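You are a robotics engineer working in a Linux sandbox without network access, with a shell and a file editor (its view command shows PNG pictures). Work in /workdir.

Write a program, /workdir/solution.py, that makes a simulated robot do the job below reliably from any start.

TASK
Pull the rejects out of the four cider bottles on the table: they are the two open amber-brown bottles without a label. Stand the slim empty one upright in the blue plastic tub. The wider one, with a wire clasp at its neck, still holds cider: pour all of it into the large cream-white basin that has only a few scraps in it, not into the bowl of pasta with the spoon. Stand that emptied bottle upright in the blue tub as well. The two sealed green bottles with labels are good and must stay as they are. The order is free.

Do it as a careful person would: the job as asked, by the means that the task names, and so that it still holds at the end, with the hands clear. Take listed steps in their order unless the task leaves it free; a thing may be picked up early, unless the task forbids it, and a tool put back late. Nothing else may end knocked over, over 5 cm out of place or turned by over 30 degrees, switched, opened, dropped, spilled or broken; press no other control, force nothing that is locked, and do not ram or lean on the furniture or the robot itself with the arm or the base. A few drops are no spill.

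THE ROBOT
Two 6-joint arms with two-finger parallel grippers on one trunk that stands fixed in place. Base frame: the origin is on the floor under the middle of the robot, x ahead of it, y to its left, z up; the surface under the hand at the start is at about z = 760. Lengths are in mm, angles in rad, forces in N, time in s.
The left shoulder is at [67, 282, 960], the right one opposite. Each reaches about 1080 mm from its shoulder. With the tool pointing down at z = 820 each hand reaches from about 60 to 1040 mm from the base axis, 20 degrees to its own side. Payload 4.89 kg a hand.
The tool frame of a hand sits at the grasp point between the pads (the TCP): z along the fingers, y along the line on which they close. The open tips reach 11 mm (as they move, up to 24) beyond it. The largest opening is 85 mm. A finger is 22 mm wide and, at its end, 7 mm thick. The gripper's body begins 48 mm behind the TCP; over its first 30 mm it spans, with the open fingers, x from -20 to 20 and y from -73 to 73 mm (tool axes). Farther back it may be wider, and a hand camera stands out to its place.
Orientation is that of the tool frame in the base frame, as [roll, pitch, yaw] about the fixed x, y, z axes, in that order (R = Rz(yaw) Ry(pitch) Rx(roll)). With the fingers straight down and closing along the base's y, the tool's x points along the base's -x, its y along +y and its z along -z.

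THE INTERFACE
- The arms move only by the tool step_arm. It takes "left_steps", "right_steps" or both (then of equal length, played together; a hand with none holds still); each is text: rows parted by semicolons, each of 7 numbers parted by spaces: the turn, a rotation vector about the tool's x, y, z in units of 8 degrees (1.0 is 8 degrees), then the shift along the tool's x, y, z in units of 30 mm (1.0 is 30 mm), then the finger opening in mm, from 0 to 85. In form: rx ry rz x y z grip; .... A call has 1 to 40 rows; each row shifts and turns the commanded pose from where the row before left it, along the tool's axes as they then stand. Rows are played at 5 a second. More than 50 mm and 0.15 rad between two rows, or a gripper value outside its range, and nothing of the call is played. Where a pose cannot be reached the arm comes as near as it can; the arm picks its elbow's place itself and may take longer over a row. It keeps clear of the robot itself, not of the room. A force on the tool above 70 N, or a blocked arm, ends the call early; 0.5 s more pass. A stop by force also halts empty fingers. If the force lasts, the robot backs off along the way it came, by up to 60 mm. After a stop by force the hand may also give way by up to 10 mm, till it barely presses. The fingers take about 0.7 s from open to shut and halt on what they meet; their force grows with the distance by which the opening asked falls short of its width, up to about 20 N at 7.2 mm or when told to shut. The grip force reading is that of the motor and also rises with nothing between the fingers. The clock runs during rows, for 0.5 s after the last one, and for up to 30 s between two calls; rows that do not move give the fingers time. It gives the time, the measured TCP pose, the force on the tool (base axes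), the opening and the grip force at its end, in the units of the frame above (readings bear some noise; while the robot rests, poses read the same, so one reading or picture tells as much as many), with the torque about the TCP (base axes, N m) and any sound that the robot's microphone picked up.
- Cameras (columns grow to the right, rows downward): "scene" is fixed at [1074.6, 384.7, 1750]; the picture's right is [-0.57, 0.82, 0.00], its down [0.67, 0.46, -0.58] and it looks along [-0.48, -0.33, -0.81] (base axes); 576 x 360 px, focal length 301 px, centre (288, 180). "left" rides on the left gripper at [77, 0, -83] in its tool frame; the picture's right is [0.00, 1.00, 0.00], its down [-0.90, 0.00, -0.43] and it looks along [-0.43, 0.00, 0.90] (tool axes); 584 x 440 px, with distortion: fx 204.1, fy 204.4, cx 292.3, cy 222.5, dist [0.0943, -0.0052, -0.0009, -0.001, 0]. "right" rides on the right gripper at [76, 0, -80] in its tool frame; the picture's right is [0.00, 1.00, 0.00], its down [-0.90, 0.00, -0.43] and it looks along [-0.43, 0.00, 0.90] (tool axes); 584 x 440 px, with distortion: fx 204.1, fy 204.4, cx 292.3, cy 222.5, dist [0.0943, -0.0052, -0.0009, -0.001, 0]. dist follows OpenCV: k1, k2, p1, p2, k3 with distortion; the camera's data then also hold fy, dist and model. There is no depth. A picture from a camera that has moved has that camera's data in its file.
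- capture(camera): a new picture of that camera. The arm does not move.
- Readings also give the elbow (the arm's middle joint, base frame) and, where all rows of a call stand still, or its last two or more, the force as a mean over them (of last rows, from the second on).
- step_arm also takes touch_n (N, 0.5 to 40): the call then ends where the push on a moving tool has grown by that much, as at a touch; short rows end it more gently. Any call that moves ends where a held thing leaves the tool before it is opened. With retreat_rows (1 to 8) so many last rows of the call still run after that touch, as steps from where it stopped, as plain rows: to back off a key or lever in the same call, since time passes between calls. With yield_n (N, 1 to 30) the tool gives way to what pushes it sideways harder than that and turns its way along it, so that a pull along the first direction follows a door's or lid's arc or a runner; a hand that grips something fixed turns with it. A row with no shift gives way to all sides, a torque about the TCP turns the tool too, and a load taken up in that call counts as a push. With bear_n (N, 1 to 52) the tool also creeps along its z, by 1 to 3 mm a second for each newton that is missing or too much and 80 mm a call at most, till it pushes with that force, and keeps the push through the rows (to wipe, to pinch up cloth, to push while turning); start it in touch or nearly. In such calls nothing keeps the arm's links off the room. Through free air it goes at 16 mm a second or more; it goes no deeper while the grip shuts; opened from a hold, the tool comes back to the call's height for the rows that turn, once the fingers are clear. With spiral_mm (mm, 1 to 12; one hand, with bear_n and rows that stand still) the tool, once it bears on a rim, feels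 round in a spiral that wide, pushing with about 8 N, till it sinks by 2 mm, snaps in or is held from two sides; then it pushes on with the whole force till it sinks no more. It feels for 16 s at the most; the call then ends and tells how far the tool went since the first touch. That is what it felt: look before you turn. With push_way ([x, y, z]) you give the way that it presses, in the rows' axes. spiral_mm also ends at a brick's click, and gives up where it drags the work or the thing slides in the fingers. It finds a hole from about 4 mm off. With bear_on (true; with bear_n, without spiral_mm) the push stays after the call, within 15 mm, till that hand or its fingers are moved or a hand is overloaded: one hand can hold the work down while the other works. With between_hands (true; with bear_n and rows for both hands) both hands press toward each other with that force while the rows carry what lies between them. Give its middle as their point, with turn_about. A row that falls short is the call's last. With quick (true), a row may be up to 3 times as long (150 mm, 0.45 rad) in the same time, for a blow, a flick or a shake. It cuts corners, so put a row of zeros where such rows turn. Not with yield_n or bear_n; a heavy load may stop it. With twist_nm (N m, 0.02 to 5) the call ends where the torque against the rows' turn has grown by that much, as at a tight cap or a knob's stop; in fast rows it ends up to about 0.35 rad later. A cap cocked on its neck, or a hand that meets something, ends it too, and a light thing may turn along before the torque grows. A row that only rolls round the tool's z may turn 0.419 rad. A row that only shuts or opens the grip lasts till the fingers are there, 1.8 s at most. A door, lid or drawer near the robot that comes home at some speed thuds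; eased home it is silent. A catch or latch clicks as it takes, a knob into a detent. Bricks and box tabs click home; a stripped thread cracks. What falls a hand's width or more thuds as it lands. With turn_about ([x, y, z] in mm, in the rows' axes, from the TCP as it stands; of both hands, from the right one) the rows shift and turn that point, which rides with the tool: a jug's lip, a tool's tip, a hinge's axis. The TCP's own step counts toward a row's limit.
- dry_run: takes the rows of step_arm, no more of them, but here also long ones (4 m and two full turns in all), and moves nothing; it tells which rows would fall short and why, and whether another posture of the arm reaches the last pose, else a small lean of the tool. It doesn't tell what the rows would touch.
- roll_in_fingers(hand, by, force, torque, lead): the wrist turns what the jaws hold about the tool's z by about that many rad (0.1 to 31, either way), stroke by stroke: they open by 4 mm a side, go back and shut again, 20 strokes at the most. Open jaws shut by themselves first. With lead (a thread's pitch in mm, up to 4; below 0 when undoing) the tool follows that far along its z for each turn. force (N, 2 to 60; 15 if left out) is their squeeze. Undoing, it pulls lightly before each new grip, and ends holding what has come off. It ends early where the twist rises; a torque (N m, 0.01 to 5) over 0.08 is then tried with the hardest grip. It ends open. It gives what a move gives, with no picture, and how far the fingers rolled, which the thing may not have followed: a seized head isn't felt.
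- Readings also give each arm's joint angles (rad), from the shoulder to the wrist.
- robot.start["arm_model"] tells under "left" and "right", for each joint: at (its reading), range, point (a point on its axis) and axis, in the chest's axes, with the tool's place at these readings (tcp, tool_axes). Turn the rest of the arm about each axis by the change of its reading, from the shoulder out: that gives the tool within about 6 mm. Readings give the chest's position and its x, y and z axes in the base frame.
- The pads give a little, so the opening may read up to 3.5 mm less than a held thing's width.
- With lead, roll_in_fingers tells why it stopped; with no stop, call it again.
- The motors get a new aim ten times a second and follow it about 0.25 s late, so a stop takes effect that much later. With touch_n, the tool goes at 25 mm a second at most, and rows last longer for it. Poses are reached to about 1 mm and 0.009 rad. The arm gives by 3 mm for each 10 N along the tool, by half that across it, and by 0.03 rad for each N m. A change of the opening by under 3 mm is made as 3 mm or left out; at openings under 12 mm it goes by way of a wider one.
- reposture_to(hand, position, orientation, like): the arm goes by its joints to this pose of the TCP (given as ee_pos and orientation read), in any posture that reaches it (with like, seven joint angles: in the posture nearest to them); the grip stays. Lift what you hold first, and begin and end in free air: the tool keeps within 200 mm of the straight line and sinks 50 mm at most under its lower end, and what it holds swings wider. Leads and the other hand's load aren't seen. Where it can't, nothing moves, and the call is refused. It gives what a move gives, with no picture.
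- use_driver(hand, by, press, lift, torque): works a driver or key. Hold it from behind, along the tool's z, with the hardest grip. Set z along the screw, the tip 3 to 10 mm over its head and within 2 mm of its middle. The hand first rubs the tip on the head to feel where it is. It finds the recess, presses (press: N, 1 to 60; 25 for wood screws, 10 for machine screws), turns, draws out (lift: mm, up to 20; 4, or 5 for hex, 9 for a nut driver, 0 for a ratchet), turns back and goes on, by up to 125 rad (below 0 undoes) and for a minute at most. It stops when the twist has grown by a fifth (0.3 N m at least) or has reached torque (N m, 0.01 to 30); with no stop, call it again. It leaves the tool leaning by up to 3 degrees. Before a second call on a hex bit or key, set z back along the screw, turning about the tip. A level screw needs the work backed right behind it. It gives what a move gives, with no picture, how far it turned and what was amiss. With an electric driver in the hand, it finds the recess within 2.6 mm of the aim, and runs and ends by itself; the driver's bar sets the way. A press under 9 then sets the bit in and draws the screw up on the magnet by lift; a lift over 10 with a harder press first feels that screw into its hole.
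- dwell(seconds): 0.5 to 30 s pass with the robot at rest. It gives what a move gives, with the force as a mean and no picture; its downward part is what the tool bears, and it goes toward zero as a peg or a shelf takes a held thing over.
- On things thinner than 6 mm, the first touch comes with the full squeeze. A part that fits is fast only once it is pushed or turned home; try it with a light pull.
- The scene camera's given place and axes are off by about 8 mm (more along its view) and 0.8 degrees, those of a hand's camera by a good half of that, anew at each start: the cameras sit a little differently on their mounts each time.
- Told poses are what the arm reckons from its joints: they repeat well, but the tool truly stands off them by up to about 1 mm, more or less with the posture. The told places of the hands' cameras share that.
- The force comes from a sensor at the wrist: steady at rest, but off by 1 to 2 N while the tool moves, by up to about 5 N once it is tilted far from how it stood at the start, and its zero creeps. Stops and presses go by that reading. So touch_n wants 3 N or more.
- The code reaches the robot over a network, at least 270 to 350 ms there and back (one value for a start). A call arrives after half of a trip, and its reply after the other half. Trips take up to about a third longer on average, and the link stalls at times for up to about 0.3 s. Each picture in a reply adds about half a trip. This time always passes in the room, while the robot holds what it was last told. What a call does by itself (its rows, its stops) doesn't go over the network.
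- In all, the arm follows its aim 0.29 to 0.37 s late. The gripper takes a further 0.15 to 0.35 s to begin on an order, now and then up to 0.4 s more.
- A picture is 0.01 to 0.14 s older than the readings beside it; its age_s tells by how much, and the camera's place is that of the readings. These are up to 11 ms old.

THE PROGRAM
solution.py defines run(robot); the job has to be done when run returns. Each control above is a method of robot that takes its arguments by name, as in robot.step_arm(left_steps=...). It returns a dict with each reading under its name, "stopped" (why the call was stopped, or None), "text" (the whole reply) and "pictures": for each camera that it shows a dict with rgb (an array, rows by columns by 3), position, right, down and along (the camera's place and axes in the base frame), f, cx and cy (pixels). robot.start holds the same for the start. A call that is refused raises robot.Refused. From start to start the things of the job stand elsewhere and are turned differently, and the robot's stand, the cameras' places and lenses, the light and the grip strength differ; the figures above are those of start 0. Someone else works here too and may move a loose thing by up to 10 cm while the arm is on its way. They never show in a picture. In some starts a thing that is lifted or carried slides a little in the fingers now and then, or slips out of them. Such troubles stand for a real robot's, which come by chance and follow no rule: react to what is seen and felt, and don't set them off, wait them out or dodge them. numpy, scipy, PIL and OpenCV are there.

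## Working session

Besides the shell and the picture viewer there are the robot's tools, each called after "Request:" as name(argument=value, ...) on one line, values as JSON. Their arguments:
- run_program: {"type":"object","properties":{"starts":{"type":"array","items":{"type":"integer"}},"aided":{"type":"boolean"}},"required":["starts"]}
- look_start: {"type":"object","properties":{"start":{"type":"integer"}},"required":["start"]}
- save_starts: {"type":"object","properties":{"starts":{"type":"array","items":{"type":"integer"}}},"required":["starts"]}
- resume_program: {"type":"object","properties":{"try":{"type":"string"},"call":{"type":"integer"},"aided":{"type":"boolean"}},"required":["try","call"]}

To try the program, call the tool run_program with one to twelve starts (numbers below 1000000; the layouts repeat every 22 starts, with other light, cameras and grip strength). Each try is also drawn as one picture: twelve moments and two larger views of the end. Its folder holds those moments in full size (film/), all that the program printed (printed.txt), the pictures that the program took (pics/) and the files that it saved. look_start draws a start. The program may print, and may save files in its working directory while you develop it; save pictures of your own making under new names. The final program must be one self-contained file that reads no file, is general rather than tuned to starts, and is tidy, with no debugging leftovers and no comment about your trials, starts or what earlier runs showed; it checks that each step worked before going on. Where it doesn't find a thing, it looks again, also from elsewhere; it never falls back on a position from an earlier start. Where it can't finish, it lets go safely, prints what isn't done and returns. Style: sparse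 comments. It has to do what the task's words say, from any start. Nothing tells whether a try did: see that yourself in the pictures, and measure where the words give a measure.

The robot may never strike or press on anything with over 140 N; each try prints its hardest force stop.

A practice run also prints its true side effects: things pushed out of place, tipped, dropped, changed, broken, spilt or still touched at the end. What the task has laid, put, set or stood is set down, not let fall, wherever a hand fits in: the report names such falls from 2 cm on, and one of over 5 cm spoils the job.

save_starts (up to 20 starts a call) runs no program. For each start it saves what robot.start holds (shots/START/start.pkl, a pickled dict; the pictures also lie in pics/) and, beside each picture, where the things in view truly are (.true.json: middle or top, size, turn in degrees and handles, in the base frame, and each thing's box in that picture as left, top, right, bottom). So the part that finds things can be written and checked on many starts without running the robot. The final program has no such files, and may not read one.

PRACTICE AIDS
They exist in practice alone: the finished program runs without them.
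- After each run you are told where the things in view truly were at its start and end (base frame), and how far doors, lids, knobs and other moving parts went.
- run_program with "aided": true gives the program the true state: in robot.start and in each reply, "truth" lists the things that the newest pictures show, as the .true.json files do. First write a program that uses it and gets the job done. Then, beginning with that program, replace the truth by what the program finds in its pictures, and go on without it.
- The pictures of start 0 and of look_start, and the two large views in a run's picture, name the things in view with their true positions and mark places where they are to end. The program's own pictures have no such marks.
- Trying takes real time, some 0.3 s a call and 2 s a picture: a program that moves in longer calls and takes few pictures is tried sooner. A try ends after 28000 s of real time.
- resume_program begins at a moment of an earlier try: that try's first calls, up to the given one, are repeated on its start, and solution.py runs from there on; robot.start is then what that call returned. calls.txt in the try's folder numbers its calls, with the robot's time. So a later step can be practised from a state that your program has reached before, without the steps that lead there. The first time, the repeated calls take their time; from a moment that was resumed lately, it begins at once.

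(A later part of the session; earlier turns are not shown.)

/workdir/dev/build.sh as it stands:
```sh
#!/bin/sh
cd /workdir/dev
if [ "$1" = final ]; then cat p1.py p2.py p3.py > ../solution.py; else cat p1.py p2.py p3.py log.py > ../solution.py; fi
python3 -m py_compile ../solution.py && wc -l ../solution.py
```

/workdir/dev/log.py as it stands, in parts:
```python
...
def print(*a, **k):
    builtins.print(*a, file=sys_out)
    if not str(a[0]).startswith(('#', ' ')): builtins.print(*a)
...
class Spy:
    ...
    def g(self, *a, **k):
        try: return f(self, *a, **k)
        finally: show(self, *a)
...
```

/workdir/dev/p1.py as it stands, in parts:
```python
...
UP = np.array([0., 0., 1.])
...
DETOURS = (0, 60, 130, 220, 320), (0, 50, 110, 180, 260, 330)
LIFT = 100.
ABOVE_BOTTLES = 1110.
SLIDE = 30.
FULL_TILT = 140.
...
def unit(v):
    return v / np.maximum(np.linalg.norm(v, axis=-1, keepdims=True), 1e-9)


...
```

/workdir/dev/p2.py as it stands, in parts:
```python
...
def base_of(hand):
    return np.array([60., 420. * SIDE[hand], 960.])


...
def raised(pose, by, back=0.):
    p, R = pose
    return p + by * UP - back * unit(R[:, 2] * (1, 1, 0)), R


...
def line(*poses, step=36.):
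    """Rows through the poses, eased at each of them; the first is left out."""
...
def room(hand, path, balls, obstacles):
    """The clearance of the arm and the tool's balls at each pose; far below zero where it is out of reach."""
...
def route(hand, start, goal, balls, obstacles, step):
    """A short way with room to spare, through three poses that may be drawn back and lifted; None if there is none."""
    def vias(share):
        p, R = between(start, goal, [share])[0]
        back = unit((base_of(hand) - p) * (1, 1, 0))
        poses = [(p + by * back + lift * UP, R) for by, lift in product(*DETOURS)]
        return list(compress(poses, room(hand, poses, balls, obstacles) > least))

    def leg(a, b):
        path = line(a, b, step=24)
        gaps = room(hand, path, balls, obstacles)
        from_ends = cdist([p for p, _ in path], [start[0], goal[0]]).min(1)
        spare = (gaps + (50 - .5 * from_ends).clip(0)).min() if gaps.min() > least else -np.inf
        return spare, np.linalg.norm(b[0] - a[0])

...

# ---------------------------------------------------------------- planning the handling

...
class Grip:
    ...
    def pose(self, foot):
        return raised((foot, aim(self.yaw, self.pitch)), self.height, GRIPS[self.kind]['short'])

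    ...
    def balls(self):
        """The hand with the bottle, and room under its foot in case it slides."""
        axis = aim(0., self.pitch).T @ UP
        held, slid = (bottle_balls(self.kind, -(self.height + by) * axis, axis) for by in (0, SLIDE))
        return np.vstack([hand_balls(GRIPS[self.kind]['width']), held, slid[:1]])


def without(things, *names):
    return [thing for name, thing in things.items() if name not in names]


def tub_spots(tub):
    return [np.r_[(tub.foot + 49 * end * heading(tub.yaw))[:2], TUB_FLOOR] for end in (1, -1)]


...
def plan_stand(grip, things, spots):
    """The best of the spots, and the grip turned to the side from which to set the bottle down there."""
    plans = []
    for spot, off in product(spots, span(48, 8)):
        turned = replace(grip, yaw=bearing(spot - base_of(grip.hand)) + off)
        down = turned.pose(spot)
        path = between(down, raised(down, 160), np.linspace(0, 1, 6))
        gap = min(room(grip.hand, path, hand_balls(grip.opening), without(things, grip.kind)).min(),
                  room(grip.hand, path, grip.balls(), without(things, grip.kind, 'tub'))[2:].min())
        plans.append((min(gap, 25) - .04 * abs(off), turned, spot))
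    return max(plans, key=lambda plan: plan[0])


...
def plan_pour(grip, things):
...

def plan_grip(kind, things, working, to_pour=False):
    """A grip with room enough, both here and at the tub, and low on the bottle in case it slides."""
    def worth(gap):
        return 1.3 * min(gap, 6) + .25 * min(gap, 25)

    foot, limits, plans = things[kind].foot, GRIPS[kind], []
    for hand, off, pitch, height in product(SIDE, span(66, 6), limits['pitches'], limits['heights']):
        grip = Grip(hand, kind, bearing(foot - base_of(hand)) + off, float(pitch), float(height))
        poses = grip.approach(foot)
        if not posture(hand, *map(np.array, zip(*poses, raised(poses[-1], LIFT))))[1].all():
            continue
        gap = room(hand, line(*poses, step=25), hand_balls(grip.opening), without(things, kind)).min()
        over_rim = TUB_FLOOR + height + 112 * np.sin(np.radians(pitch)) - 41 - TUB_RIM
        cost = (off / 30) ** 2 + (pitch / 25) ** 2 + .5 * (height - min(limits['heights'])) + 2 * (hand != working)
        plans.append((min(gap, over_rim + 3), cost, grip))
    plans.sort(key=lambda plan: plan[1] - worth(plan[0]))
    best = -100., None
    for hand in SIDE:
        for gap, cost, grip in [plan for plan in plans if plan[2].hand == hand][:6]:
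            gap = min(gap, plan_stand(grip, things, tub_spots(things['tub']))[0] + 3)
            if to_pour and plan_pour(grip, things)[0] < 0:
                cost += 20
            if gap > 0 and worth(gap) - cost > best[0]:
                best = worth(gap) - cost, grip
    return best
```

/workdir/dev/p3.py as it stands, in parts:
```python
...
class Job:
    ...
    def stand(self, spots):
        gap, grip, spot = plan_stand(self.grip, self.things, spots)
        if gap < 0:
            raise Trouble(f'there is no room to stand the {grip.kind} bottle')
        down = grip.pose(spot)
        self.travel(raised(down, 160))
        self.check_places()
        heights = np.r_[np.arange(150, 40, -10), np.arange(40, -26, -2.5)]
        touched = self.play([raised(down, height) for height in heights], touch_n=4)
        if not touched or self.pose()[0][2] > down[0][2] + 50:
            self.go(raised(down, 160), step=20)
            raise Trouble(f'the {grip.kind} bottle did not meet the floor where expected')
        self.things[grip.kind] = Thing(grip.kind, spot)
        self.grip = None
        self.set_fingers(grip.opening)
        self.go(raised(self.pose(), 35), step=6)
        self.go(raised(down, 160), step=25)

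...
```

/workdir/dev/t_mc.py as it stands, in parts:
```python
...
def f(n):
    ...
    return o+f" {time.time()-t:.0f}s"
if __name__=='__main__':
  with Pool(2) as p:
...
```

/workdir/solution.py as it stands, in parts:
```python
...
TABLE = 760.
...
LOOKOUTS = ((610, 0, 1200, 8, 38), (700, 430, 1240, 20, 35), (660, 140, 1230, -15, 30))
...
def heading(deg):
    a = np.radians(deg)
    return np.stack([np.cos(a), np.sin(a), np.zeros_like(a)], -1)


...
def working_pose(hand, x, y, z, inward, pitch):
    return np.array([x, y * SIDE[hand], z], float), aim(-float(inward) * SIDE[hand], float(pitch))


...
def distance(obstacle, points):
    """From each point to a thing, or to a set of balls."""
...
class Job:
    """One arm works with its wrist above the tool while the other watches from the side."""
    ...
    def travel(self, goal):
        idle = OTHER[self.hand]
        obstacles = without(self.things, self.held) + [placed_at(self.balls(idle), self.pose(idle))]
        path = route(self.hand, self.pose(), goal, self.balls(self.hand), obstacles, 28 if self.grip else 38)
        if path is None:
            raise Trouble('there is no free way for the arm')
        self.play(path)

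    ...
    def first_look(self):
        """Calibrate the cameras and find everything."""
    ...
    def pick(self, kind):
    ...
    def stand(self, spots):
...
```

```bash
cd /workdir/dev; python3 - <<'EOF'
s=open('p2.py').read()
a=s.index("    def leg(a, b):"); b=s.index("# ---------------------------------------------------------------- planning the handling")
s=s[:a]+'''    def leg_cost(a, b):
        gaps = room(hand, line(a, b, step=24), balls, obstacles)
        if gaps.min() <= least:
            return np.inf
        return np.linalg.norm(b[0] - a[0]) * (1 + 80 * np.exp(-gaps / 12).mean())

    least = np.clip(room(hand, [start, goal], balls, obstacles).min() - 2, -50, 6)
    stages, cost = [[start], vias(0), vias(.5), vias(1), [goal]], np.zeros(1)
    if not all(stages):
        return None
    for here, there in zip(stages, stages[1:]):
        cost = cost[..., None] + [[leg_cost(a, b) for b in there] for a in here]
    best = np.unravel_index(np.argmin(cost), cost.shape)
    return line(*[stage[i] for stage, i in zip(stages, best)], step=step) if cost[best] < np.inf else None


'''+s[b:]
open('p2.py','w').write(s)
EOF
cat > t11.py <<'EOF'
src=open('t_mc.py').read(); exec(src[:src.index("if __name__")])
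def rr(g,a,b,balls,obs):
    t=time.time(); r=route(g.hand,a,b,balls,obs,30)
    if r is None:
        print('NOROUTE',a[0].round(),b[0].round(),[(getattr(o,'kind','arm'),round(room(g.hand,[a],balls,[o])[0])) for o in obs], [o.foot[:2].round() for o in obs[:-1]])
        back=unit((base_of(g.hand)-a[0])*(1,1,0))
        for lift in (0,25,50,80,110,180): print(lift,[round(room(g.hand,[(a[0]+by*back+lift*UP,a[1])],balls,obs)[0]) for by in (0,30,60,130,220)])
        return 'NOROUTE'
    print(f'{time.time()-t:.1f}s',room(g.hand,[a]+r,balls,obs).round().astype(int).tolist()); return ''
for n in eval(sys.argv[1]): print(f(n))
EOF
python3 t11.py "[26,54,1]"
```

```text
0.5s [302, 302, 292, 281, 269, 258, 244, 223, 203, 186, 173, 162, 155, 150, 145, 142, 142, 131, 121, 115, 113, 116, 121, 126, 126]
NOROUTE [945. 340. 988.] [ 509. -250. 1063.] [('slim', 50), ('tub', 50), ('basin', 50), ('green', 42), ('green', 50), ('pasta', 25), ('spoon', 19), ('arm', 50)] [array([870.,  74.]), array([614., 156.]), array([ 623., -246.]), array([903., 227.]), array([ 920., -101.]), array([860., 503.]), array([850., 495.])]
0 [19, -10, -38, 0, 37]
25 [-1000, -8, -26, 13, 45]
50 [-1000, 6, -6, 29, 59]
80 [-1000, 28, 22, 49, 80]
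110 [-1000, -1000, 49, 72, 105]
180 [-1000, -1000, -1000, 97, 164]
2.2s [24, 39, 59, 74, 78, 84, 91, 98, 105, 114, 124, 135, 144, 146, 138, 126, 115, 106, 99, 91, 84, 79, 74, 59, 39, 24]
1.7s [-4, 9, 26, 41, 54, 73, 90, 102, 104, 108, 113, 116, 116]
1.0s [50, 54, 60, 71, 81, 87, 95, 104, 101, 93, 90, 91, 97, 105, 114, 123, 113, 102, 91, 83, 79, 80, 87, 98, 110, 123, 134, 124, 114, 104, 98, 96, 97, 95, 79, 68, 54, 39, 27]
0.2s [95, 95, 103, 114, 128, 138, 147, 154, 162, 172, 184, 197, 209, 218, 218]
 26 L 4 | l off-42 p20 h128 gap7 pour25NOROUTE stand20 | l off-24 p0 h206 gap33 stand25 end 14s
1.0s [271, 271, 263, 255, 246, 233, 219, 207, 197, 191, 178, 166, 158, 152, 148, 145, 145, 148, 156, 167, 181, 170, 153, 140, 130, 124, 124]
1.7s [44, 40, 40, 47, 59, 73, 85, 87, 91, 95, 100, 106, 107, 100, 96, 94, 98, 106, 113, 113, 117, 123, 132, 131, 133, 136, 141, 137, 134, 134, 136, 140, 149, 150, 153, 159, 145, 129, 116, 106, 99, 94, 89, 85, 81, 77, 74, 59, 39, 24]
1.5s [24, 39, 59, 74, 78, 83, 89, 95, 102, 111, 121, 133, 145, 156, 160, 146, 131, 117, 106, 99, 91, 84, 79, 74, 59, 39, 24]
0.9s [-7, 4, 22, 36, 48, 65, 84, 99, 106, 117, 126, 126]
0.4s [47, 48, 51, 52, 55, 59, 67, 78, 91, 75, 61, 51, 50, 56, 68, 84, 101, 117, 131, 119, 106, 92, 81, 74, 73, 78, 87, 97, 106, 99, 89, 74, 57, 43, 29]
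0.2s [97, 97, 110, 131, 148, 160, 173, 192, 212, 228, 228]
 54 L10 | l off+0 p15 h122 gap33 pour25 stand20 | l off+24 p20 h206 gap29 stand25 end 10s
0.6s [269, 269, 256, 238, 220, 201, 184, 170, 160, 153, 145, 130, 115, 103, 95, 94, 97, 102, 102]
1.7s [6, 5, 10, 23, 39, 53, 52, 53, 59, 53, 48, 44, 47, 57, 71, 90, 112, 136, 160, 185, 208, 230, 241, 249, 256, 249, 242, 233, 224, 214, 203, 192, 182, 176, 163, 145, 130, 117, 106, 96, 88, 80, 74, 59, 39, 24]
1.9s [24, 39, 59, 74, 79, 86, 94, 102, 110, 118, 127, 135, 133, 128, 116, 106, 97, 88, 80, 74, 59, 39, 24]
2.1s [1, 12, 29, 43, 54, 72, 91, 105, 110, 119, 119, 119]
1.2s [39, 47, 57, 64, 69, 71, 75, 77, 75, 75, 75, 80, 89, 84, 84, 88, 97, 108, 120, 130, 118, 103, 88, 75, 65, 60, 62, 70, 81, 92, 103, 96, 85, 70, 52, 39, 29]
0.3s [97, 97, 112, 129, 145, 162, 176, 191, 212, 236, 259, 276, 276]
  1 L 1 | l off+6 p20 h128 gap8 pour25 stand20 | l off-6 p10 h206 gap28 stand25 end 13s
```

```bash
cd /workdir/dev; python3 - <<'EOF'
s=open('p2.py').read()
def sub(a,b,n=1):
    global s
    assert s.count(a)==n,(a,s.count(a))
    s=s.replace(a,b)
sub("obstacles).min() - 2, -50, 6)","obstacles).min() - 2, -50, -8)")
sub('''def plan_grip(kind, things, working, to_pour=False):
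    """A grip with room enough, both here and at the tub, and low on the bottle in case it slides."""''',
'''def room_onward(grip, things):
    """The least room from the lift on: on the way to the tub, and in it."""
    gap, turned, spot = plan_stand(grip, things, tub_spots(things['tub']))
    start, goal = raised(grip.pose(things[grip.kind].foot), LIFT), raised(turned.pose(spot), HOVER)
    others = without(things, grip.kind)
    path = route(grip.hand, start, goal, grip.balls(), others, 24)
    return min(gap, room(grip.hand, path, grip.balls(), others).min()) if path else -1000.


def plan_grip(kind, things, working, to_pour=False):
    """A grip with room enough from here to the tub, and low on the bottle in case it slides."""''')
sub('''            gap = min(gap, plan_stand(grip, things, tub_spots(things['tub']))[0] + 3)
            if to_pour and plan_pour(grip, things)[0] < 0:
                cost += 20
''','''            if to_pour and plan_pour(grip, things)[0] < 0:
                cost += 20
            if worth(gap) - cost > best[0]:
                gap = min(gap, room_onward(grip, things) + 4)
''')
sub("raised(down, 160)","raised(down, HOVER)")
open('p2.py','w').write(s)
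s=open('p3.py').read()
sub("raised(down, 160)","raised(down, HOVER)",3)
sub("np.arange(150, 40, -10)","np.arange(HOVER - 10, 40, -10)")
open('p3.py','w').write(s)
s=open('p1.py').read()
sub("LIFT = 100.\n","LIFT = 100.\nHOVER = 160.\n")
open('p1.py','w').write(s)
EOF
export OMP_NUM_THREADS=1 OPENBLAS_NUM_THREADS=1; (python3 t_mc.py "list(range(110))" > mc.txt 2>&1 &) ; sleep 575; cat mc.txt
```

```text
  0 L 0 | l off+12 p20 h128 gap8[19:66] pour25[52:19] stand20[22:24] | l off+6 p10 h206 gap27[13:11] stand25[19:29] end[12:89] 18s
  1 L 1 | l off+6 p20 h128 gap8[18:94] pour25[45:5] stand20[22:24] | l off-6 p10 h206 gap28[11:12] stand25[36:29] end[12:97] 22s
  2 L 2 | l off+6 p20 h128 gap8[20:116] pour25[48:14] stand20[24:24] | l off-18 p10 h206 gap29[11:12] stand25[30:29] end[12:89] 17s
  3 L 3 | l off+12 p20 h128 gap8[18:106] pour25[44:8] stand20[20:24] | l off+0 p0 h206 gap26[13:10] stand25[30:29] end[14:89] 17s
  4 L 4 | l off-42 p20 h128 gap7[24:113] pour25[43:11] stand20[24:24] | l off-18 p10 h206 gap25[11:11] stand25[34:29] end[12:94] 26s
  5 L 5 | l off+6 p20 h128 gap7[18:67] pour25[56:19] stand20[24:24] | l off-6 p0 h206 gap38[13:12] stand25[21:29] end[14:84] 17s
  6 L 6 | l off-42 p15 h122 gap6[20:113] pour25[40:14] stand20[26:24] | l off+0 p10 h206 gap22[13:8] stand25[32:29] end[12:97] 28s
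  7 L 7 | l off-42 p20 h122 gap6[24:98] pour25[44:10] stand20[20:24] | l off+6 p0 h206 gap27[11:7] stand25[19:29] end[14:89] 14s
  8 L 8 | l off+0 p10 h122 gap23[26:83] pour25[52:24] stand14[20:24] | l off+0 p0 h206 gap50[14:10] stand25[17:29] end[16:88] 19s
  9 L 9 | l off+18 p20 h128 gap8[16:102] pour25[41:11] stand20[24:24] | l off+24 p10 h206 gap20[13:12] stand24[16:16] end[14:84] 19s
 10 L10 | l off+0 p10 h122 gap23[26:124] pour25[50:24] stand14[26:24] | l off+24 p20 h206 gap29[11:9] stand25[34:29] end[10:92] 25s
 11 L11 | l off+12 p20 h128 gap9[18:109] pour25[44:24] stand20[26:24] | l off+18 p10 h206 gap22[12:-1] stand25[36:29] end[12:99] 26s
 12 L12 | l off+12 p20 h128 gap8[16:115] pour20[45:18] stand20[24:24] | l off-6 p10 h206 gap20[10:12] stand25[30:29] end[16:94] 30s
 13 L13 | l off+0 p0 h134 gap16[26:130] pour25[48:24] stand7[20:24] | l off-12 p0 h206 gap34[11:20] stand25[30:25] end[14:87] 19s
 14 L14 | l off+0 p15 h122 gap33[24:116] pour25[52:24] stand20[22:24] | l off+0 p0 h206 gap67[13:7] stand25[19:29] end[14:95] 23s
 15 L15 | l off+6 p20 h128 gap7[20:90] pour25[43:24] stand20[24:24] | l off+12 p20 h206 gap39[11:11] stand23[16:26] end[14:83] 14s
 16 L16 | l off+0 p10 h122 gap23[24:93] pour25[52:24] stand14[26:24] | l off-6 p0 h206 gap28[11:8] stand25[36:29] end[14:100] 27s
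 17 L17 | l off+12 p20 h128 gap8[18:124] pour25[42:16] stand20[26:24] | l off+24 p20 h206 gap24[11:15] stand23[33:24] end[12:87] 15s
 18 L18 | l off+18 p20 h128 gap7[16:79] pour25[47:20] stand20[24:24] | l off+24 p10 h206 gap30[13:12] stand23[16:29] end[16:86] 14s
 19 L19 | l off+6 p20 h128 gap7[18:122] pour22[49:18] stand20[24:24] | l off-12 p10 h206 gap27[10:11] stand25[28:29] end[14:88] 18s
 20 L20 | l off+12 p20 h128 gap5[18:75] pour25[49:17] stand20[22:24] | l off-6 p10 h206 gap25[13:11] stand25[21:29] end[12:88] 13s
 21 L21 | l off+6 p20 h128 gap8[20:95] pour25[46:17] stand20[22:24] | l off-12 p0 h206 gap21[11:11] stand25[34:29] end[14:93] 25s
 22 L 0 | l off-42 p20 h122 gap6[24:111] pour25[45:14] stand20[22:24] | l off+0 p10 h206 gap27[13:5] stand24[23:26] end[16:85] 11s
 23 L 1 | l off+18 p20 h128 gap8[16:67] pour25[46:21] stand20[22:24] | l off-6 p0 h206 gap29[11:13] stand25[36:29] end[14:103] 18s
 24 L 2 | l off+12 p20 h128 gap8[20:102] pour25[48:17] stand20[24:24] | l off-18 p0 h206 gap35[11:8] stand25[18:29] end[12:91] 15s
 25 L 3 | l off+6 p20 h128 gap7[18:113] pour25[44:20] stand20[20:24] | l off+0 p0 h206 gap39[13:9] stand25[19:29] end[14:91] 13s
 26 L 4 | l off-42 p20 h128 gap7[24:113] pour25[43:5] stand20[25:24] | l off-24 p0 h206 gap33[12:9] stand25[38:27] end[14:95] 20s
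 27 L 5 | l off-42 p20 h122 gap6[22:110] pour25[49:10] stand20[24:24] | l off-6 p0 h206 gap48[14:8] stand25[19:29] end[14:86] 12s
 28 L 6 | l off+12 p20 h128 gap8[16:126] pour25[41:22] stand20[25:24] | l off+0 p10 h206 gap23[13:12] stand25[35:25] end[12:92] 23s
 29 L 7 | l off-6 p20 h128 gap9[20:74] pour25[50:12] stand20[20:24] | l off+0 p20 h206 gap25[11:14] stand22[23:24] end[16:86] 12s
 30 L 8 | l off+0 p10 h122 gap23[26:85] pour25[52:24] stand14[20:24] | l off+0 p0 h206 gap40[14:10] stand25[19:28] end[14:88] 17s
 31 L 9 | l off+12 p20 h128 gap9[18:114] pour25[40:24] stand20[24:24] | l off+24 p10 h206 gap15[13:12] stand23[13:17] end[14:84] 13s
 32 L10 | l off+0 p10 h122 gap23[26:124] pour25[50:24] stand14[26:24] | l off-36 p10 h206 gap25[12:7] stand25[35:29] end[12:97] 19s
 33 L11 | l off+18 p20 h128 gap8[18:101] pour25[42:18] stand20[26:24] | l off+18 p10 h206 gap25[13:13] stand25[37:26] end[12:94] 22s
 34 L12 | l off+12 p20 h128 gap8[18:122] pour20[42:11] stand20[24:24] | l off-12 p10 h206 gap22[11:11] stand25[33:29] end[16:95] 26s
 35 L13 | l off+0 p5 h122 gap14[26:124] pour25[47:18] stand5[20:24] | l off-12 p0 h206 gap32[11:10] stand25[30:29] end[14:95] 19s
 36 L14 | l off+0 p15 h122 gap33[24:121] pour25[53:24] stand20[22:24] | l off+0 p0 h206 gap59[13:8] stand25[17:29] end[14:92] 21s
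 37 L15 | l off+6 p20 h128 gap9[18:91] pour25[43:7] stand20[24:24] | l off+12 p20 h206 gap42[11:14] stand23[16:29] end[14:85] 18s
 38 L16 | l off+0 p10 h122 gap23[24:98] pour25[54:24] stand14[26:24] | l off-6 p0 h206 gap27[11:9] stand25[36:29] end[14:96] 25s
 39 L17 | l off+12 p20 h128 gap7[18:126] pour25[42:21] stand20[26:24] | l off+24 p20 h206 gap23[11:13] stand25[33:23] end[12:90] 14s
 40 L18 | l off+12 p20 h128 gap7[16:94] pour25[41:15] stand20[24:24] | l off+24 p10 h206 gap30[11:12] stand23[16:29] end[16:87] 15s
 41 L19 | l off+6 p20 h128 gap8[18:123] pour22[49:16] stand20[26:24] | l off-18 p0 h206 gap25[11:12] stand25[30:29] end[14:89] 19s
 42 L20 | l off+0 p20 h128 gap7[20:96] pour25[50:22] stand20[22:24] | l off-6 p0 h206 gap34[13:12] stand25[33:28] end[12:87] 14s
 43 L21 | l off+12 p20 h128 gap7[20:84] pour25[46:17] stand20[22:24] | l off-12 p0 h206 gap28[11:12] stand25[35:29] end[14:94] 24s
 44 L 0 | l off+6 p20 h128 gap8[18:72] pour25[51:16] stand20[22:24] | l off+6 p10 h206 gap28[13:12] stand25[21:29] end[12:88] 13s
 45 L 1 | l off-36 p20 h122 gap10[22:116] pour25[44:24] stand20[22:24] | l off-6 p0 h206 gap27[11:8] stand25[34:25] end[14:95] 18s
 46 L 2 | l off+6 p20 h128 gap8[20:113] pour25[48:24] stand20[24:24] | l off-18 p0 h206 gap27[11:13] stand25[31:27] end[12:85] 17s
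 47 L 3 | l off+6 p20 h128 gap8[18:113] pour25[46:9] stand20[20:24] | l off+0 p0 h206 gap41[13:10] stand25[16:29] end[14:91] 14s
 48 L 4 | l off-6 p20 h128 gap6[20:112] pour25[46:21] stand20[24:24] | l off-24 p0 h206 gap24[11:13] stand25[34:29] end[14:96] 24s
 49 L 5 | l off+6 p20 h122 gap3[18:70] pour25[56:21] stand20[24:24] | l off-6 p0 h206 gap36[13:4] stand23[20:25] end[18:87] 13s
 50 L 6 | l off-36 p20 h122 gap12[20:117] pour25[41:18] stand20[26:24] | l off+0 p10 h206 gap24[13:6] stand25[37:29] end[12:98] 19s
 51 L 7 | l off-42 p20 h122 gap5[24:97] pour25[44:8] stand20[20:24] | l off+0 p0 h206 gap31[11:7] stand25[15:29] end[14:89] 13s
 52 L 8 | l off+0 p5 h122 gap14[26:87] pour25[52:24] stand5[20:24] | l off+0 p0 h206 gap38[13:11] stand25[17:29] end[14:89] 20s
 53 L 9 | l off+12 p20 h128 gap7[18:118] pour25[41:17] stand20[24:24] | l off+24 p10 h206 gap14[13:13] stand23[15:9] end[14:85] 15s
 54 L10 | l off+0 p15 h122 gap33[26:124] pour25[49:24] stand20[26:24] | l off+24 p20 h206 gap29[11:4] stand25[34:29] end[10:97] 30s
 55 L11 | l off+12 p20 h128 gap8[18:104] pour25[43:19] stand20[26:24] | l off+18 p10 h206 gap22[13:11] stand25[36:29] end[12:100] 23s
 56 L12 | l off+18 p20 h128 gap8[16:111] pour20[43:11] stand20[24:24] | l off-12 p10 h206 gap19[11:13] stand25[30:29] end[16:93] 31s
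 57 L13 | l off+0 p5 h122 gap14[26:124] pour25[48:18] stand5[20:24] | l off-12 p0 h206 gap31[11:10] stand25[30:29] end[14:92] 15s
 58 L14 | l off+0 p15 h122 gap33[24:119] pour25[54:24] stand20[22:24] | l off+0 p0 h206 gap59[13:6] stand25[19:29] end[14:93] 18s
 59 L15 | l off+36 p20 h122 gap6[19:36] pour25[45:11] stand20[24:24] | l off+12 p20 h206 gap35[11:6] stand24[16:29] end[14:85] 14s
```

```bash
cd /workdir/dev; sleep 420; tail -n +61 mc.txt | cut -c1-170; pkill -f t_mc.py; cat > mv.py <<'EOF'

# ---- dev: the robot itself shifts a bottle, then forgets having done so
_work = Job.work
def work(self):
    self.first_look()
    things, earlier = dict(self.things), list(self.earlier)
    rng = np.random.default_rng(int(self.robot.start['left_ee_pos'][0] * 10))
    kind = ('wide', 'slim')[rng.integers(2)]
    self.pick(kind)
    for _ in range(300):
        foot = np.r_[self.things[kind].foot[:2], TABLE] + rng.uniform(50, 100) * heading(rng.uniform(0, 360))
        if all(distance(o, (foot + 60 * UP)[None])[0] > 62 for o in without(things, kind)) and plan_stand(self.grip, self.things, [foot])[0] > 8: break
    print('DEV moves', kind, things[kind].foot.round(), '->', foot.round())
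    self.stand([foot]); self.travel(working_pose(self.hand, *LOOKOUTS[0]))
    self.things, self.earlier = things, earlier
    self.first_look = lambda: None
    _work(self)
Job.work = work
EOF
./build.sh; cat mv.py >> ../solution.py
```

```text
 60 L16 | l off+0 p10 h122 gap23[24:97] pour25[54:24] stand14[26:24] | l off-6 p0 h206 gap25[11:5] stand25[36:29] end[14:97] 24s
 61 L17 | l off+6 p20 h128 gap8[18:126] pour25[42:24] stand20[26:24] | l off+24 p20 h206 gap22[11:8] stand25[31:21] end[12:92] 17s
 62 L18 | l off+6 p20 h128 gap8[16:103] pour25[47:10] stand20[24:24] | l off+24 p10 h206 gap31[12:13] stand23[16:29] end[16:86] 14s
 63 L19 | l off+12 p20 h128 gap8[18:109] pour22[47:24] stand20[24:24] | l off-18 p10 h206 gap32[11:12] stand23[31:24] end[14:87] 18s
 64 L20 | l off+6 p20 h128 gap8[18:87] pour25[49:16] stand20[22:24] | l off-6 p0 h206 gap26[13:10] stand25[21:29] end[12:90] 16s
 65 L21 | l off+6 p20 h128 gap7[20:93] pour25[46:24] stand20[22:24] | l off-12 p0 h206 gap31[11:10] stand25[35:29] end[14:93] 30s
 66 L 0 | l off+6 p20 h128 gap7[20:79] pour25[52:22] stand20[22:24] | l off+6 p10 h206 gap26[13:10] stand25[21:29] end[12:89] 17s
 67 L 1 | l off+6 p20 h128 gap7[18:98] pour25[46:22] stand20[22:24] | l off-12 p20 h206 gap26[11:11] stand25[35:29] end[12:96] 21s
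 68 L 2 | l off+6 p20 h128 gap8[20:115] pour25[48:8] stand20[24:24] | l off-18 p0 h206 gap36[11:8] stand25[18:29] end[12:91] 17s
 69 L 3 | l off+36 p20 h122 gap5[16:44] pour25[44:22] stand20[20:24] | l off+0 p0 h206 gap32[13:6] stand25[29:28] end[14:87] 14s
 70 L 4 | l off-42 p20 h128 gap6[24:114] pour25[43:10] stand20[25:24] | l off-24 p0 h206 gap28[12:11] stand25[34:29] end[14:98] 25s
 71 L 5 | l off+12 p20 h122 gap3[18:54] pour25[56:13] stand20[24:24] | l off-6 p0 h206 gap36[13:8] stand25[21:29] end[14:85] 15s
 72 L 6 | l off+18 p20 h128 gap8[16:121] pour25[41:23] stand20[24:24] | l off+0 p10 h206 gap22[13:11] stand25[32:29] end[12:97] 21s
 73 L 7 | l off+6 p20 h128 gap7[20:55] pour25[47:14] stand20[20:24] | l off+0 p0 h206 gap26[11:12] stand25[15:28] end[14:87] 14s
 74 L 8 | l off+0 p5 h122 gap14[26:82] pour25[52:24] stand5[20:24] | l off+0 p0 h206 gap41[14:11] stand25[17:29] end[14:88] 21s
 75 L 9 | l off+6 p20 h128 gap8[18:126] pour25[41:21] stand20[24:24] | l off+30 p10 h206 gap19[13:12] stand24[13:16] end[14:84] 17s
 76 L10 | l off+0 p10 h122 gap23[26:124] pour25[50:24] stand15[26:24] | r off+0 p0 h206 gap54[14:161] stand23[19:29] end[22:85] 25s
 77 L11 | l off+12 p20 h128 gap9[18:109] pour25[44:24] stand20[26:24] | l off+18 p10 h206 gap28[13:13] stand25[37:29] end[12:97] 21s
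 78 L12 | l off+12 p20 h128 gap7[18:119] pour20[42:6] stand20[24:24] | l off-12 p10 h206 gap25[11:12] stand25[34:29] end[16:94] 28s
 79 L13 | l off+0 p5 h122 gap14[26:124] pour25[47:18] stand5[20:24] | l off-12 p0 h206 gap32[11:8] stand25[30:29] end[14:91] 15s
 80 L14 | l off+0 p15 h122 gap33[24:122] pour25[52:24] stand20[22:24] | l off+0 p0 h206 gap60[13:9] stand25[24:27] end[14:89] 29s
 81 L15 | l off-42 p20 h122 gap8[24:111] pour25[39:19] stand20[24:24] | l off+12 p20 h206 gap41[11:7] stand24[16:28] end[14:84] 12s
 82 L16 | l off+0 p15 h122 gap33[24:102] pour22[51:24] stand20[24:24] | l off-6 p0 h206 gap40[11:8] stand24[34:24] end[14:93] 27s
 83 L17 | l off+36 p20 h122 gap6[16:77] pour25[42:21] stand20[26:24] | l off+24 p20 h206 gap24[11:6] stand25[31:24] end[12:92] 16s
 84 L18 | l off+12 p20 h128 gap7[16:90] pour25[47:24] stand20[24:24] | l off+24 p10 h206 gap31[11:14] stand23[16:29] end[16:86] 17s
 85 L19 | l off+12 p20 h128 gap9[18:103] pour22[51:24] stand20[26:24] | l off-18 p10 h206 gap33[11:12] stand25[29:29] end[14:89] 19s
 86 L20 | l off+0 p20 h128 gap7[20:101] pour25[50:24] stand20[22:24] | l off-6 p0 h206 gap32[13:10] stand25[19:29] end[12:90] 18s
 87 L21 | l off+12 p20 h128 gap9[20:78] pour25[49:22] stand20[22:24] | l off-12 p10 h206 gap27[11:11] stand25[34:29] end[14:94] 31s
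 88 L 0 | l off+6 p20 h128 gap7[20:71] pour25[49:22] stand20[22:24] | l off+6 p0 h206 gap27[13:10] stand25[20:29] end[14:83] 17s
 89 L 1 | l off+18 p20 h128 gap8[16:71] pour25[46:24] stand20[22:24] | l off-12 p20 h206 gap27[11:12] stand25[33:29] end[12:96] 21s
 90 L 2 | l off+12 p20 h128 gap9[20:100] pour25[46:16] stand20[24:24] | l off-18 p0 h206 gap31[11:11] stand25[18:29] end[12:89] 21s
 91 L 3 | l off+6 p20 h128 gap8[18:111] pour25[46:14] stand20[20:24] | l off+0 p0 h206 gap27[12:12] stand25[30:28] end[14:87] 18s
 92 L 4 | l off-6 p20 h134 gap7[20:123] pour25[46:8] stand20[24:24] | l off-24 p0 h206 gap35[12:18] stand25[35:29] end[14:94] 27s
 93 L 5 | l off+6 p20 h128 gap7[18:74] pour25[49:20] stand20[24:24] | l off-6 p0 h206 gap40[13:12] stand25[20:29] end[14:84] 16s
 94 L 6 | l off+12 p20 h128 gap7[16:126] pour25[41:20] stand20[26:24] | l off+0 p10 h206 gap24[13:14] stand25[37:29] end[12:95] 25s
 95 L 7 | l off+6 p20 h128 gap8[21:56] pour25[47:11] stand20[20:24] | l off+0 p0 h206 gap26[11:13] stand25[15:28] end[14:87] 14s
 96 L 8 | l off+0 p10 h122 gap23[26:84] pour25[52:24] stand14[20:24] | l off+0 p0 h206 gap39[14:10] stand25[20:27] end[14:87] 20s
 97 L 9 | l off+36 p20 h122 gap6[16:71] pour25[40:3] stand20[24:24] | l off+36 p10 h206 gap15[13:9] stand24[13:19] end[14:86] 17s
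 98 L10 | l off+0 p15 h122 gap33[26:124] pour25[49:24] stand20[26:24] | l off+24 p20 h206 gap33[11:7] stand25[34:29] end[10:94] 29s
 99 L11 | l off+6 p20 h128 gap8[18:122] pour25[44:19] stand20[26:24] | l off+18 p10 h206 gap26[13:12] stand25[37:28] end[12:94] 29s
100 L12 | l off+12 p20 h128 gap8[18:116] pour20[43:17] stand20[24:24] | l off-12 p10 h206 gap26[11:11] stand25[33:29] end[16:97] 35s
101 L13 | l off+0 p0 h134 gap16[26:130] pour25[48:24] stand7[20:24] | l off-12 p0 h206 gap30[11:19] stand25[30:26] end[14:88] 18s
102 L14 | l off+0 p15 h122 gap33[24:122] pour25[52:24] stand20[22:24] | l off+0 p0 h206 gap54[13:5] stand25[19:29] end[14:95] 25s
103 L15 | l off+6 p20 h128 gap8[18:86] pour25[43:14] stand20[24:24] | l off+12 p20 h206 gap42[11:13] stand23[16:27] end[12:84] 18s
1145 ../solution.py
```

Request:
run_program(starts=[20,12,4,9,1,14], aided=true)

```text
start 20: the program ran to its end; ended at 300 s after 116 calls; force stops 0; side effects: none; picture: runs/015_start20/film.png
truly, at the start (base frame, mm): empty bottle middle [951.0, 26.0, 879.0], turned -69.0 degrees; washing up bowl middle [647.0, 132.0, 807.0], turned 84.0 degrees; table cider bottle middle [994.0, 288.0, 885.0], turned -90.0 degrees; pomace basin middle [650.0, -238.0, 811.0], turned 93.0 degrees; cider bottle middle [923.0, 172.0, 908.0], turned 180.0 degrees; cider bottle middle [920.0, -111.0, 908.0], turned -170.0 degrees
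truly, at the end (base frame, mm): empty bottle middle [650.0, 179.0, 885.0], turned -57.0 degrees; washing up bowl middle [647.0, 127.0, 807.0], turned 84.0 degrees; table cider bottle middle [642.0, 78.0, 891.0], turned -113.0 degrees; pomace basin middle [650.0, -238.0, 811.0], turned 93.0 degrees; cider bottle middle [923.0, 172.0, 908.0], turned 180.0 degrees; cider bottle middle [920.0, -111.0, 908.0], turned -170.0 degrees; table cider bottle wire bail middle [642.0, 78.0, 1019.0], turned to 0.0 degrees (shut 0.0, open 105.0)
truly, parts that move: table cider bottle wire bail turns from 0 (shut) to 105 (open) degrees: 0 at the start, 0 to 0 on the way, 0 at the end
DEV moves slim [954.  24. 760.] -> [894.  44. 760.]
No longer where it was: slim
Done.
real 1372

start 12: the program ran to its end; ended at 298 s after 115 calls; force stops 0; side effects: none; picture: runs/015_start12/film.png
truly, at the start (base frame, mm): empty bottle middle [912.0, -38.0, 879.0], turned 175.0 degrees; washing up bowl middle [676.0, -15.0, 807.0], turned -4.0 degrees; table cider bottle middle [994.0, 238.0, 885.0], turned -90.0 degrees; pomace basin middle [678.0, -411.0, 811.0], turned 11.0 degrees; cider bottle middle [936.0, 77.0, 908.0], turned -28.0 degrees; cider bottle middle [932.0, -163.0, 908.0], turned -179.0 degrees; table fork middle [641.0, 287.0, 768.0], turned -85.0 degrees; check place mat middle [686.0, 83.0, 762.0], its own corners [[539.0, 312.0, 762.0], [543.0, -130.0, 762.0], [829.0, -135.0, 763.0], [826.0, 301.0, 762.0]], 100% lying open
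truly, at the end (base frame, mm): empty bottle middle [627.0, -8.0, 885.0], turned 166.0 degrees; washing up bowl middle [679.0, -16.0, 807.0], turned -4.0 degrees; table cider bottle middle [724.0, -20.0, 891.0], turned -130.0 degrees; pomace basin middle [678.0, -411.0, 811.0], turned 11.0 degrees; cider bottle middle [936.0, 77.0, 908.0], turned -28.0 degrees; cider bottle middle [932.0, -163.0, 908.0], turned -179.0 degrees; table cider bottle wire bail middle [725.0, -20.0, 1019.0], turned to 0.0 degrees (shut 0.0, open 105.0)
truly, parts that move: table cider bottle wire bail turns from 0 (shut) to 105 (open) degrees: 0 at the start, 0 to 0 on the way, 0 at the end
DEV moves slim [910. -38. 760.] -> [963. -55. 760.]
No longer where it was: slim
Done.
real 1414

start 4: the program ran to its end; ended at 303 s after 115 calls; force stops 0; side effects: none; picture: runs/015_start4/film.png
truly, at the start (base frame, mm): empty bottle middle [876.0, 83.0, 879.0], turned 53.0 degrees; washing up bowl middle [609.0, 152.0, 808.0], turned -179.0 degrees; table cider bottle middle [944.0, 338.0, 885.0], turned -90.0 degrees; pomace basin middle [620.0, -246.0, 811.0], turned -80.0 degrees; cider bottle middle [899.0, 226.0, 908.0], turned -114.0 degrees; cider bottle middle [920.0, -100.0, 908.0], turned -90.0 degrees; table fork middle [591.0, 388.0, 768.0], turned -85.0 degrees
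truly, at the end (base frame, mm): empty bottle middle [569.0, 148.0, 885.0], turned 84.0 degrees; washing up bowl middle [621.0, 151.0, 807.0], turned -179.0 degrees; table cider bottle middle [670.0, 152.0, 891.0], turned -61.0 degrees; pomace basin middle [620.0, -246.0, 811.0], turned -80.0 degrees; cider bottle middle [899.0, 226.0, 908.0], turned -114.0 degrees; cider bottle middle [920.0, -100.0, 908.0], turned -90.0 degrees; table cider bottle wire bail middle [670.0, 152.0, 1019.0], turned to 0.0 degrees (shut 0.0, open 105.0)
truly, parts that move: table cider bottle wire bail turns from 0 (shut) to 105 (open) degrees: 0 at the start, 0 to 0 on the way, 0 at the end
DEV moves slim [876.  80. 760.] -> [937.  55. 760.]
No longer where it was: slim
Done.
real 1437

start 9: the program ran to its end; ended at 305 s after 115 calls; force stops 0; side effects: none; picture: runs/015_start9/film.png
truly, at the start (base frame, mm): empty bottle middle [860.0, -20.0, 879.0], turned -90.0 degrees; washing up bowl middle [631.0, 79.0, 807.0], turned 83.0 degrees; table cider bottle middle [944.0, 288.0, 885.0], turned -90.0 degrees; pomace basin middle [590.0, -259.0, 811.0], turned -98.0 degrees; cider bottle middle [845.0, 76.0, 908.0], turned -160.0 degrees; cider bottle middle [873.0, -103.0, 908.0], turned -87.0 degrees
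truly, at the end (base frame, mm): empty bottle middle [621.0, 34.0, 885.0], turned -94.0 degrees; washing up bowl middle [632.0, 87.0, 807.0], turned 83.0 degrees; table cider bottle middle [631.0, 141.0, 891.0], turned -139.0 degrees; pomace basin middle [590.0, -259.0, 811.0], turned -98.0 degrees; cider bottle middle [845.0, 76.0, 908.0], turned -160.0 degrees; cider bottle middle [873.0, -103.0, 908.0], turned -87.0 degrees; table cider bottle wire bail middle [631.0, 141.0, 1019.0], turned to 0.0 degrees (shut 0.0, open 105.0)
truly, parts that move: table cider bottle wire bail turns from 0 (shut) to 105 (open) degrees: 0 at the start, 0 to 0 on the way, 0 at the end
DEV moves wide [941. 285. 760.] -> [1010.  311.  760.]
No longer where it was: wide
Done.
real 1231

start 1: the program ran to its end; ended at 326 s after 118 calls; force stops 0; side effects: none; picture: runs/015_start1/film.png
truly, at the start (base frame, mm): empty bottle middle [896.0, -8.0, 879.0], turned 114.0 degrees; washing up bowl middle [609.0, 49.0, 808.0], turned -16.0 degrees; table cider bottle middle [944.0, 288.0, 885.0], turned -90.0 degrees; pomace basin middle [614.0, -297.0, 811.0], turned 0.0 degrees; cider bottle middle [857.0, 144.0, 908.0], turned 74.0 degrees; cider bottle middle [923.0, -115.0, 908.0], turned -85.0 degrees; table fork middle [591.0, 338.0, 768.0], turned -85.0 degrees; check place mat middle [637.0, 134.0, 762.0], its own corners [[489.0, 362.0, 762.0], [494.0, -80.0, 762.0], [780.0, -85.0, 762.0], [775.0, 352.0, 762.0]], 100% lying open
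truly, at the end (base frame, mm): empty bottle middle [656.0, 31.0, 885.0], turned -163.0 degrees; washing up bowl middle [607.0, 49.0, 807.0], turned -16.0 degrees; table cider bottle middle [561.0, 63.0, 892.0], turned -129.0 degrees; pomace basin middle [614.0, -297.0, 811.0], turned 0.0 degrees; cider bottle middle [857.0, 144.0, 908.0], turned 74.0 degrees; cider bottle middle [923.0, -115.0, 908.0], turned -85.0 degrees; table cider bottle wire bail middle [562.0, 63.0, 1019.0], turned to 0.0 degrees (shut 0.0, open 105.0)
truly, parts that move: table cider bottle wire bail turns from 0 (shut) to 105 (open) degrees: 0 at the start, 0 to 0 on the way, 0 at the end
DEV moves slim [899.  -8. 760.] -> [880.  44. 760.]
No longer where it was: slim
Done.
real 1513

start 14: the program ran to its end; ended at 297 s after 115 calls; force stops 0; side effects: none; picture: runs/015_start14/film.png
truly, at the start (base frame, mm): empty bottle middle [890.0, -59.0, 879.0], turned 142.0 degrees; washing up bowl middle [590.0, 9.0, 807.0], turned 95.0 degrees; table cider bottle middle [1055.0, 408.0, 885.0], turned 74.0 degrees; pomace basin middle [599.0, -398.0, 811.0], turned -31.0 degrees; cider bottle middle [880.0, 119.0, 908.0], turned 11.0 degrees; cider bottle middle [920.0, -200.0, 908.0], turned -90.0 degrees
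truly, at the end (base frame, mm): empty bottle middle [585.0, 56.0, 885.0], turned 137.0 degrees; washing up bowl middle [591.0, 4.0, 807.0], turned 95.0 degrees; table cider bottle middle [596.0, -45.0, 891.0], turned 33.0 degrees; pomace basin middle [599.0, -398.0, 811.0], turned -31.0 degrees; cider bottle middle [880.0, 119.0, 908.0], turned 11.0 degrees; cider bottle middle [920.0, -200.0, 908.0], turned -90.0 degrees; table cider bottle wire bail middle [595.0, -45.0, 1019.0], turned to 0.0 degrees (shut 0.0, open 105.0); check place mat middle [636.0, 83.0, 761.0], its own corners [[489.0, 313.0, 762.0], [491.0, -129.0, 762.0], [777.0, -140.0, 763.0], [775.0, 302.0, 762.0]], 100% lying open
truly, parts that move: table cider bottle wire bail turns from 0 (shut) to 105 (open) degrees: 0 at the start, 0 to 0 on the way, 0 at the end
DEV moves slim [888. -60. 760.] -> [828. -26. 760.]
No longer where it was: slim
Done.
real 1392
```

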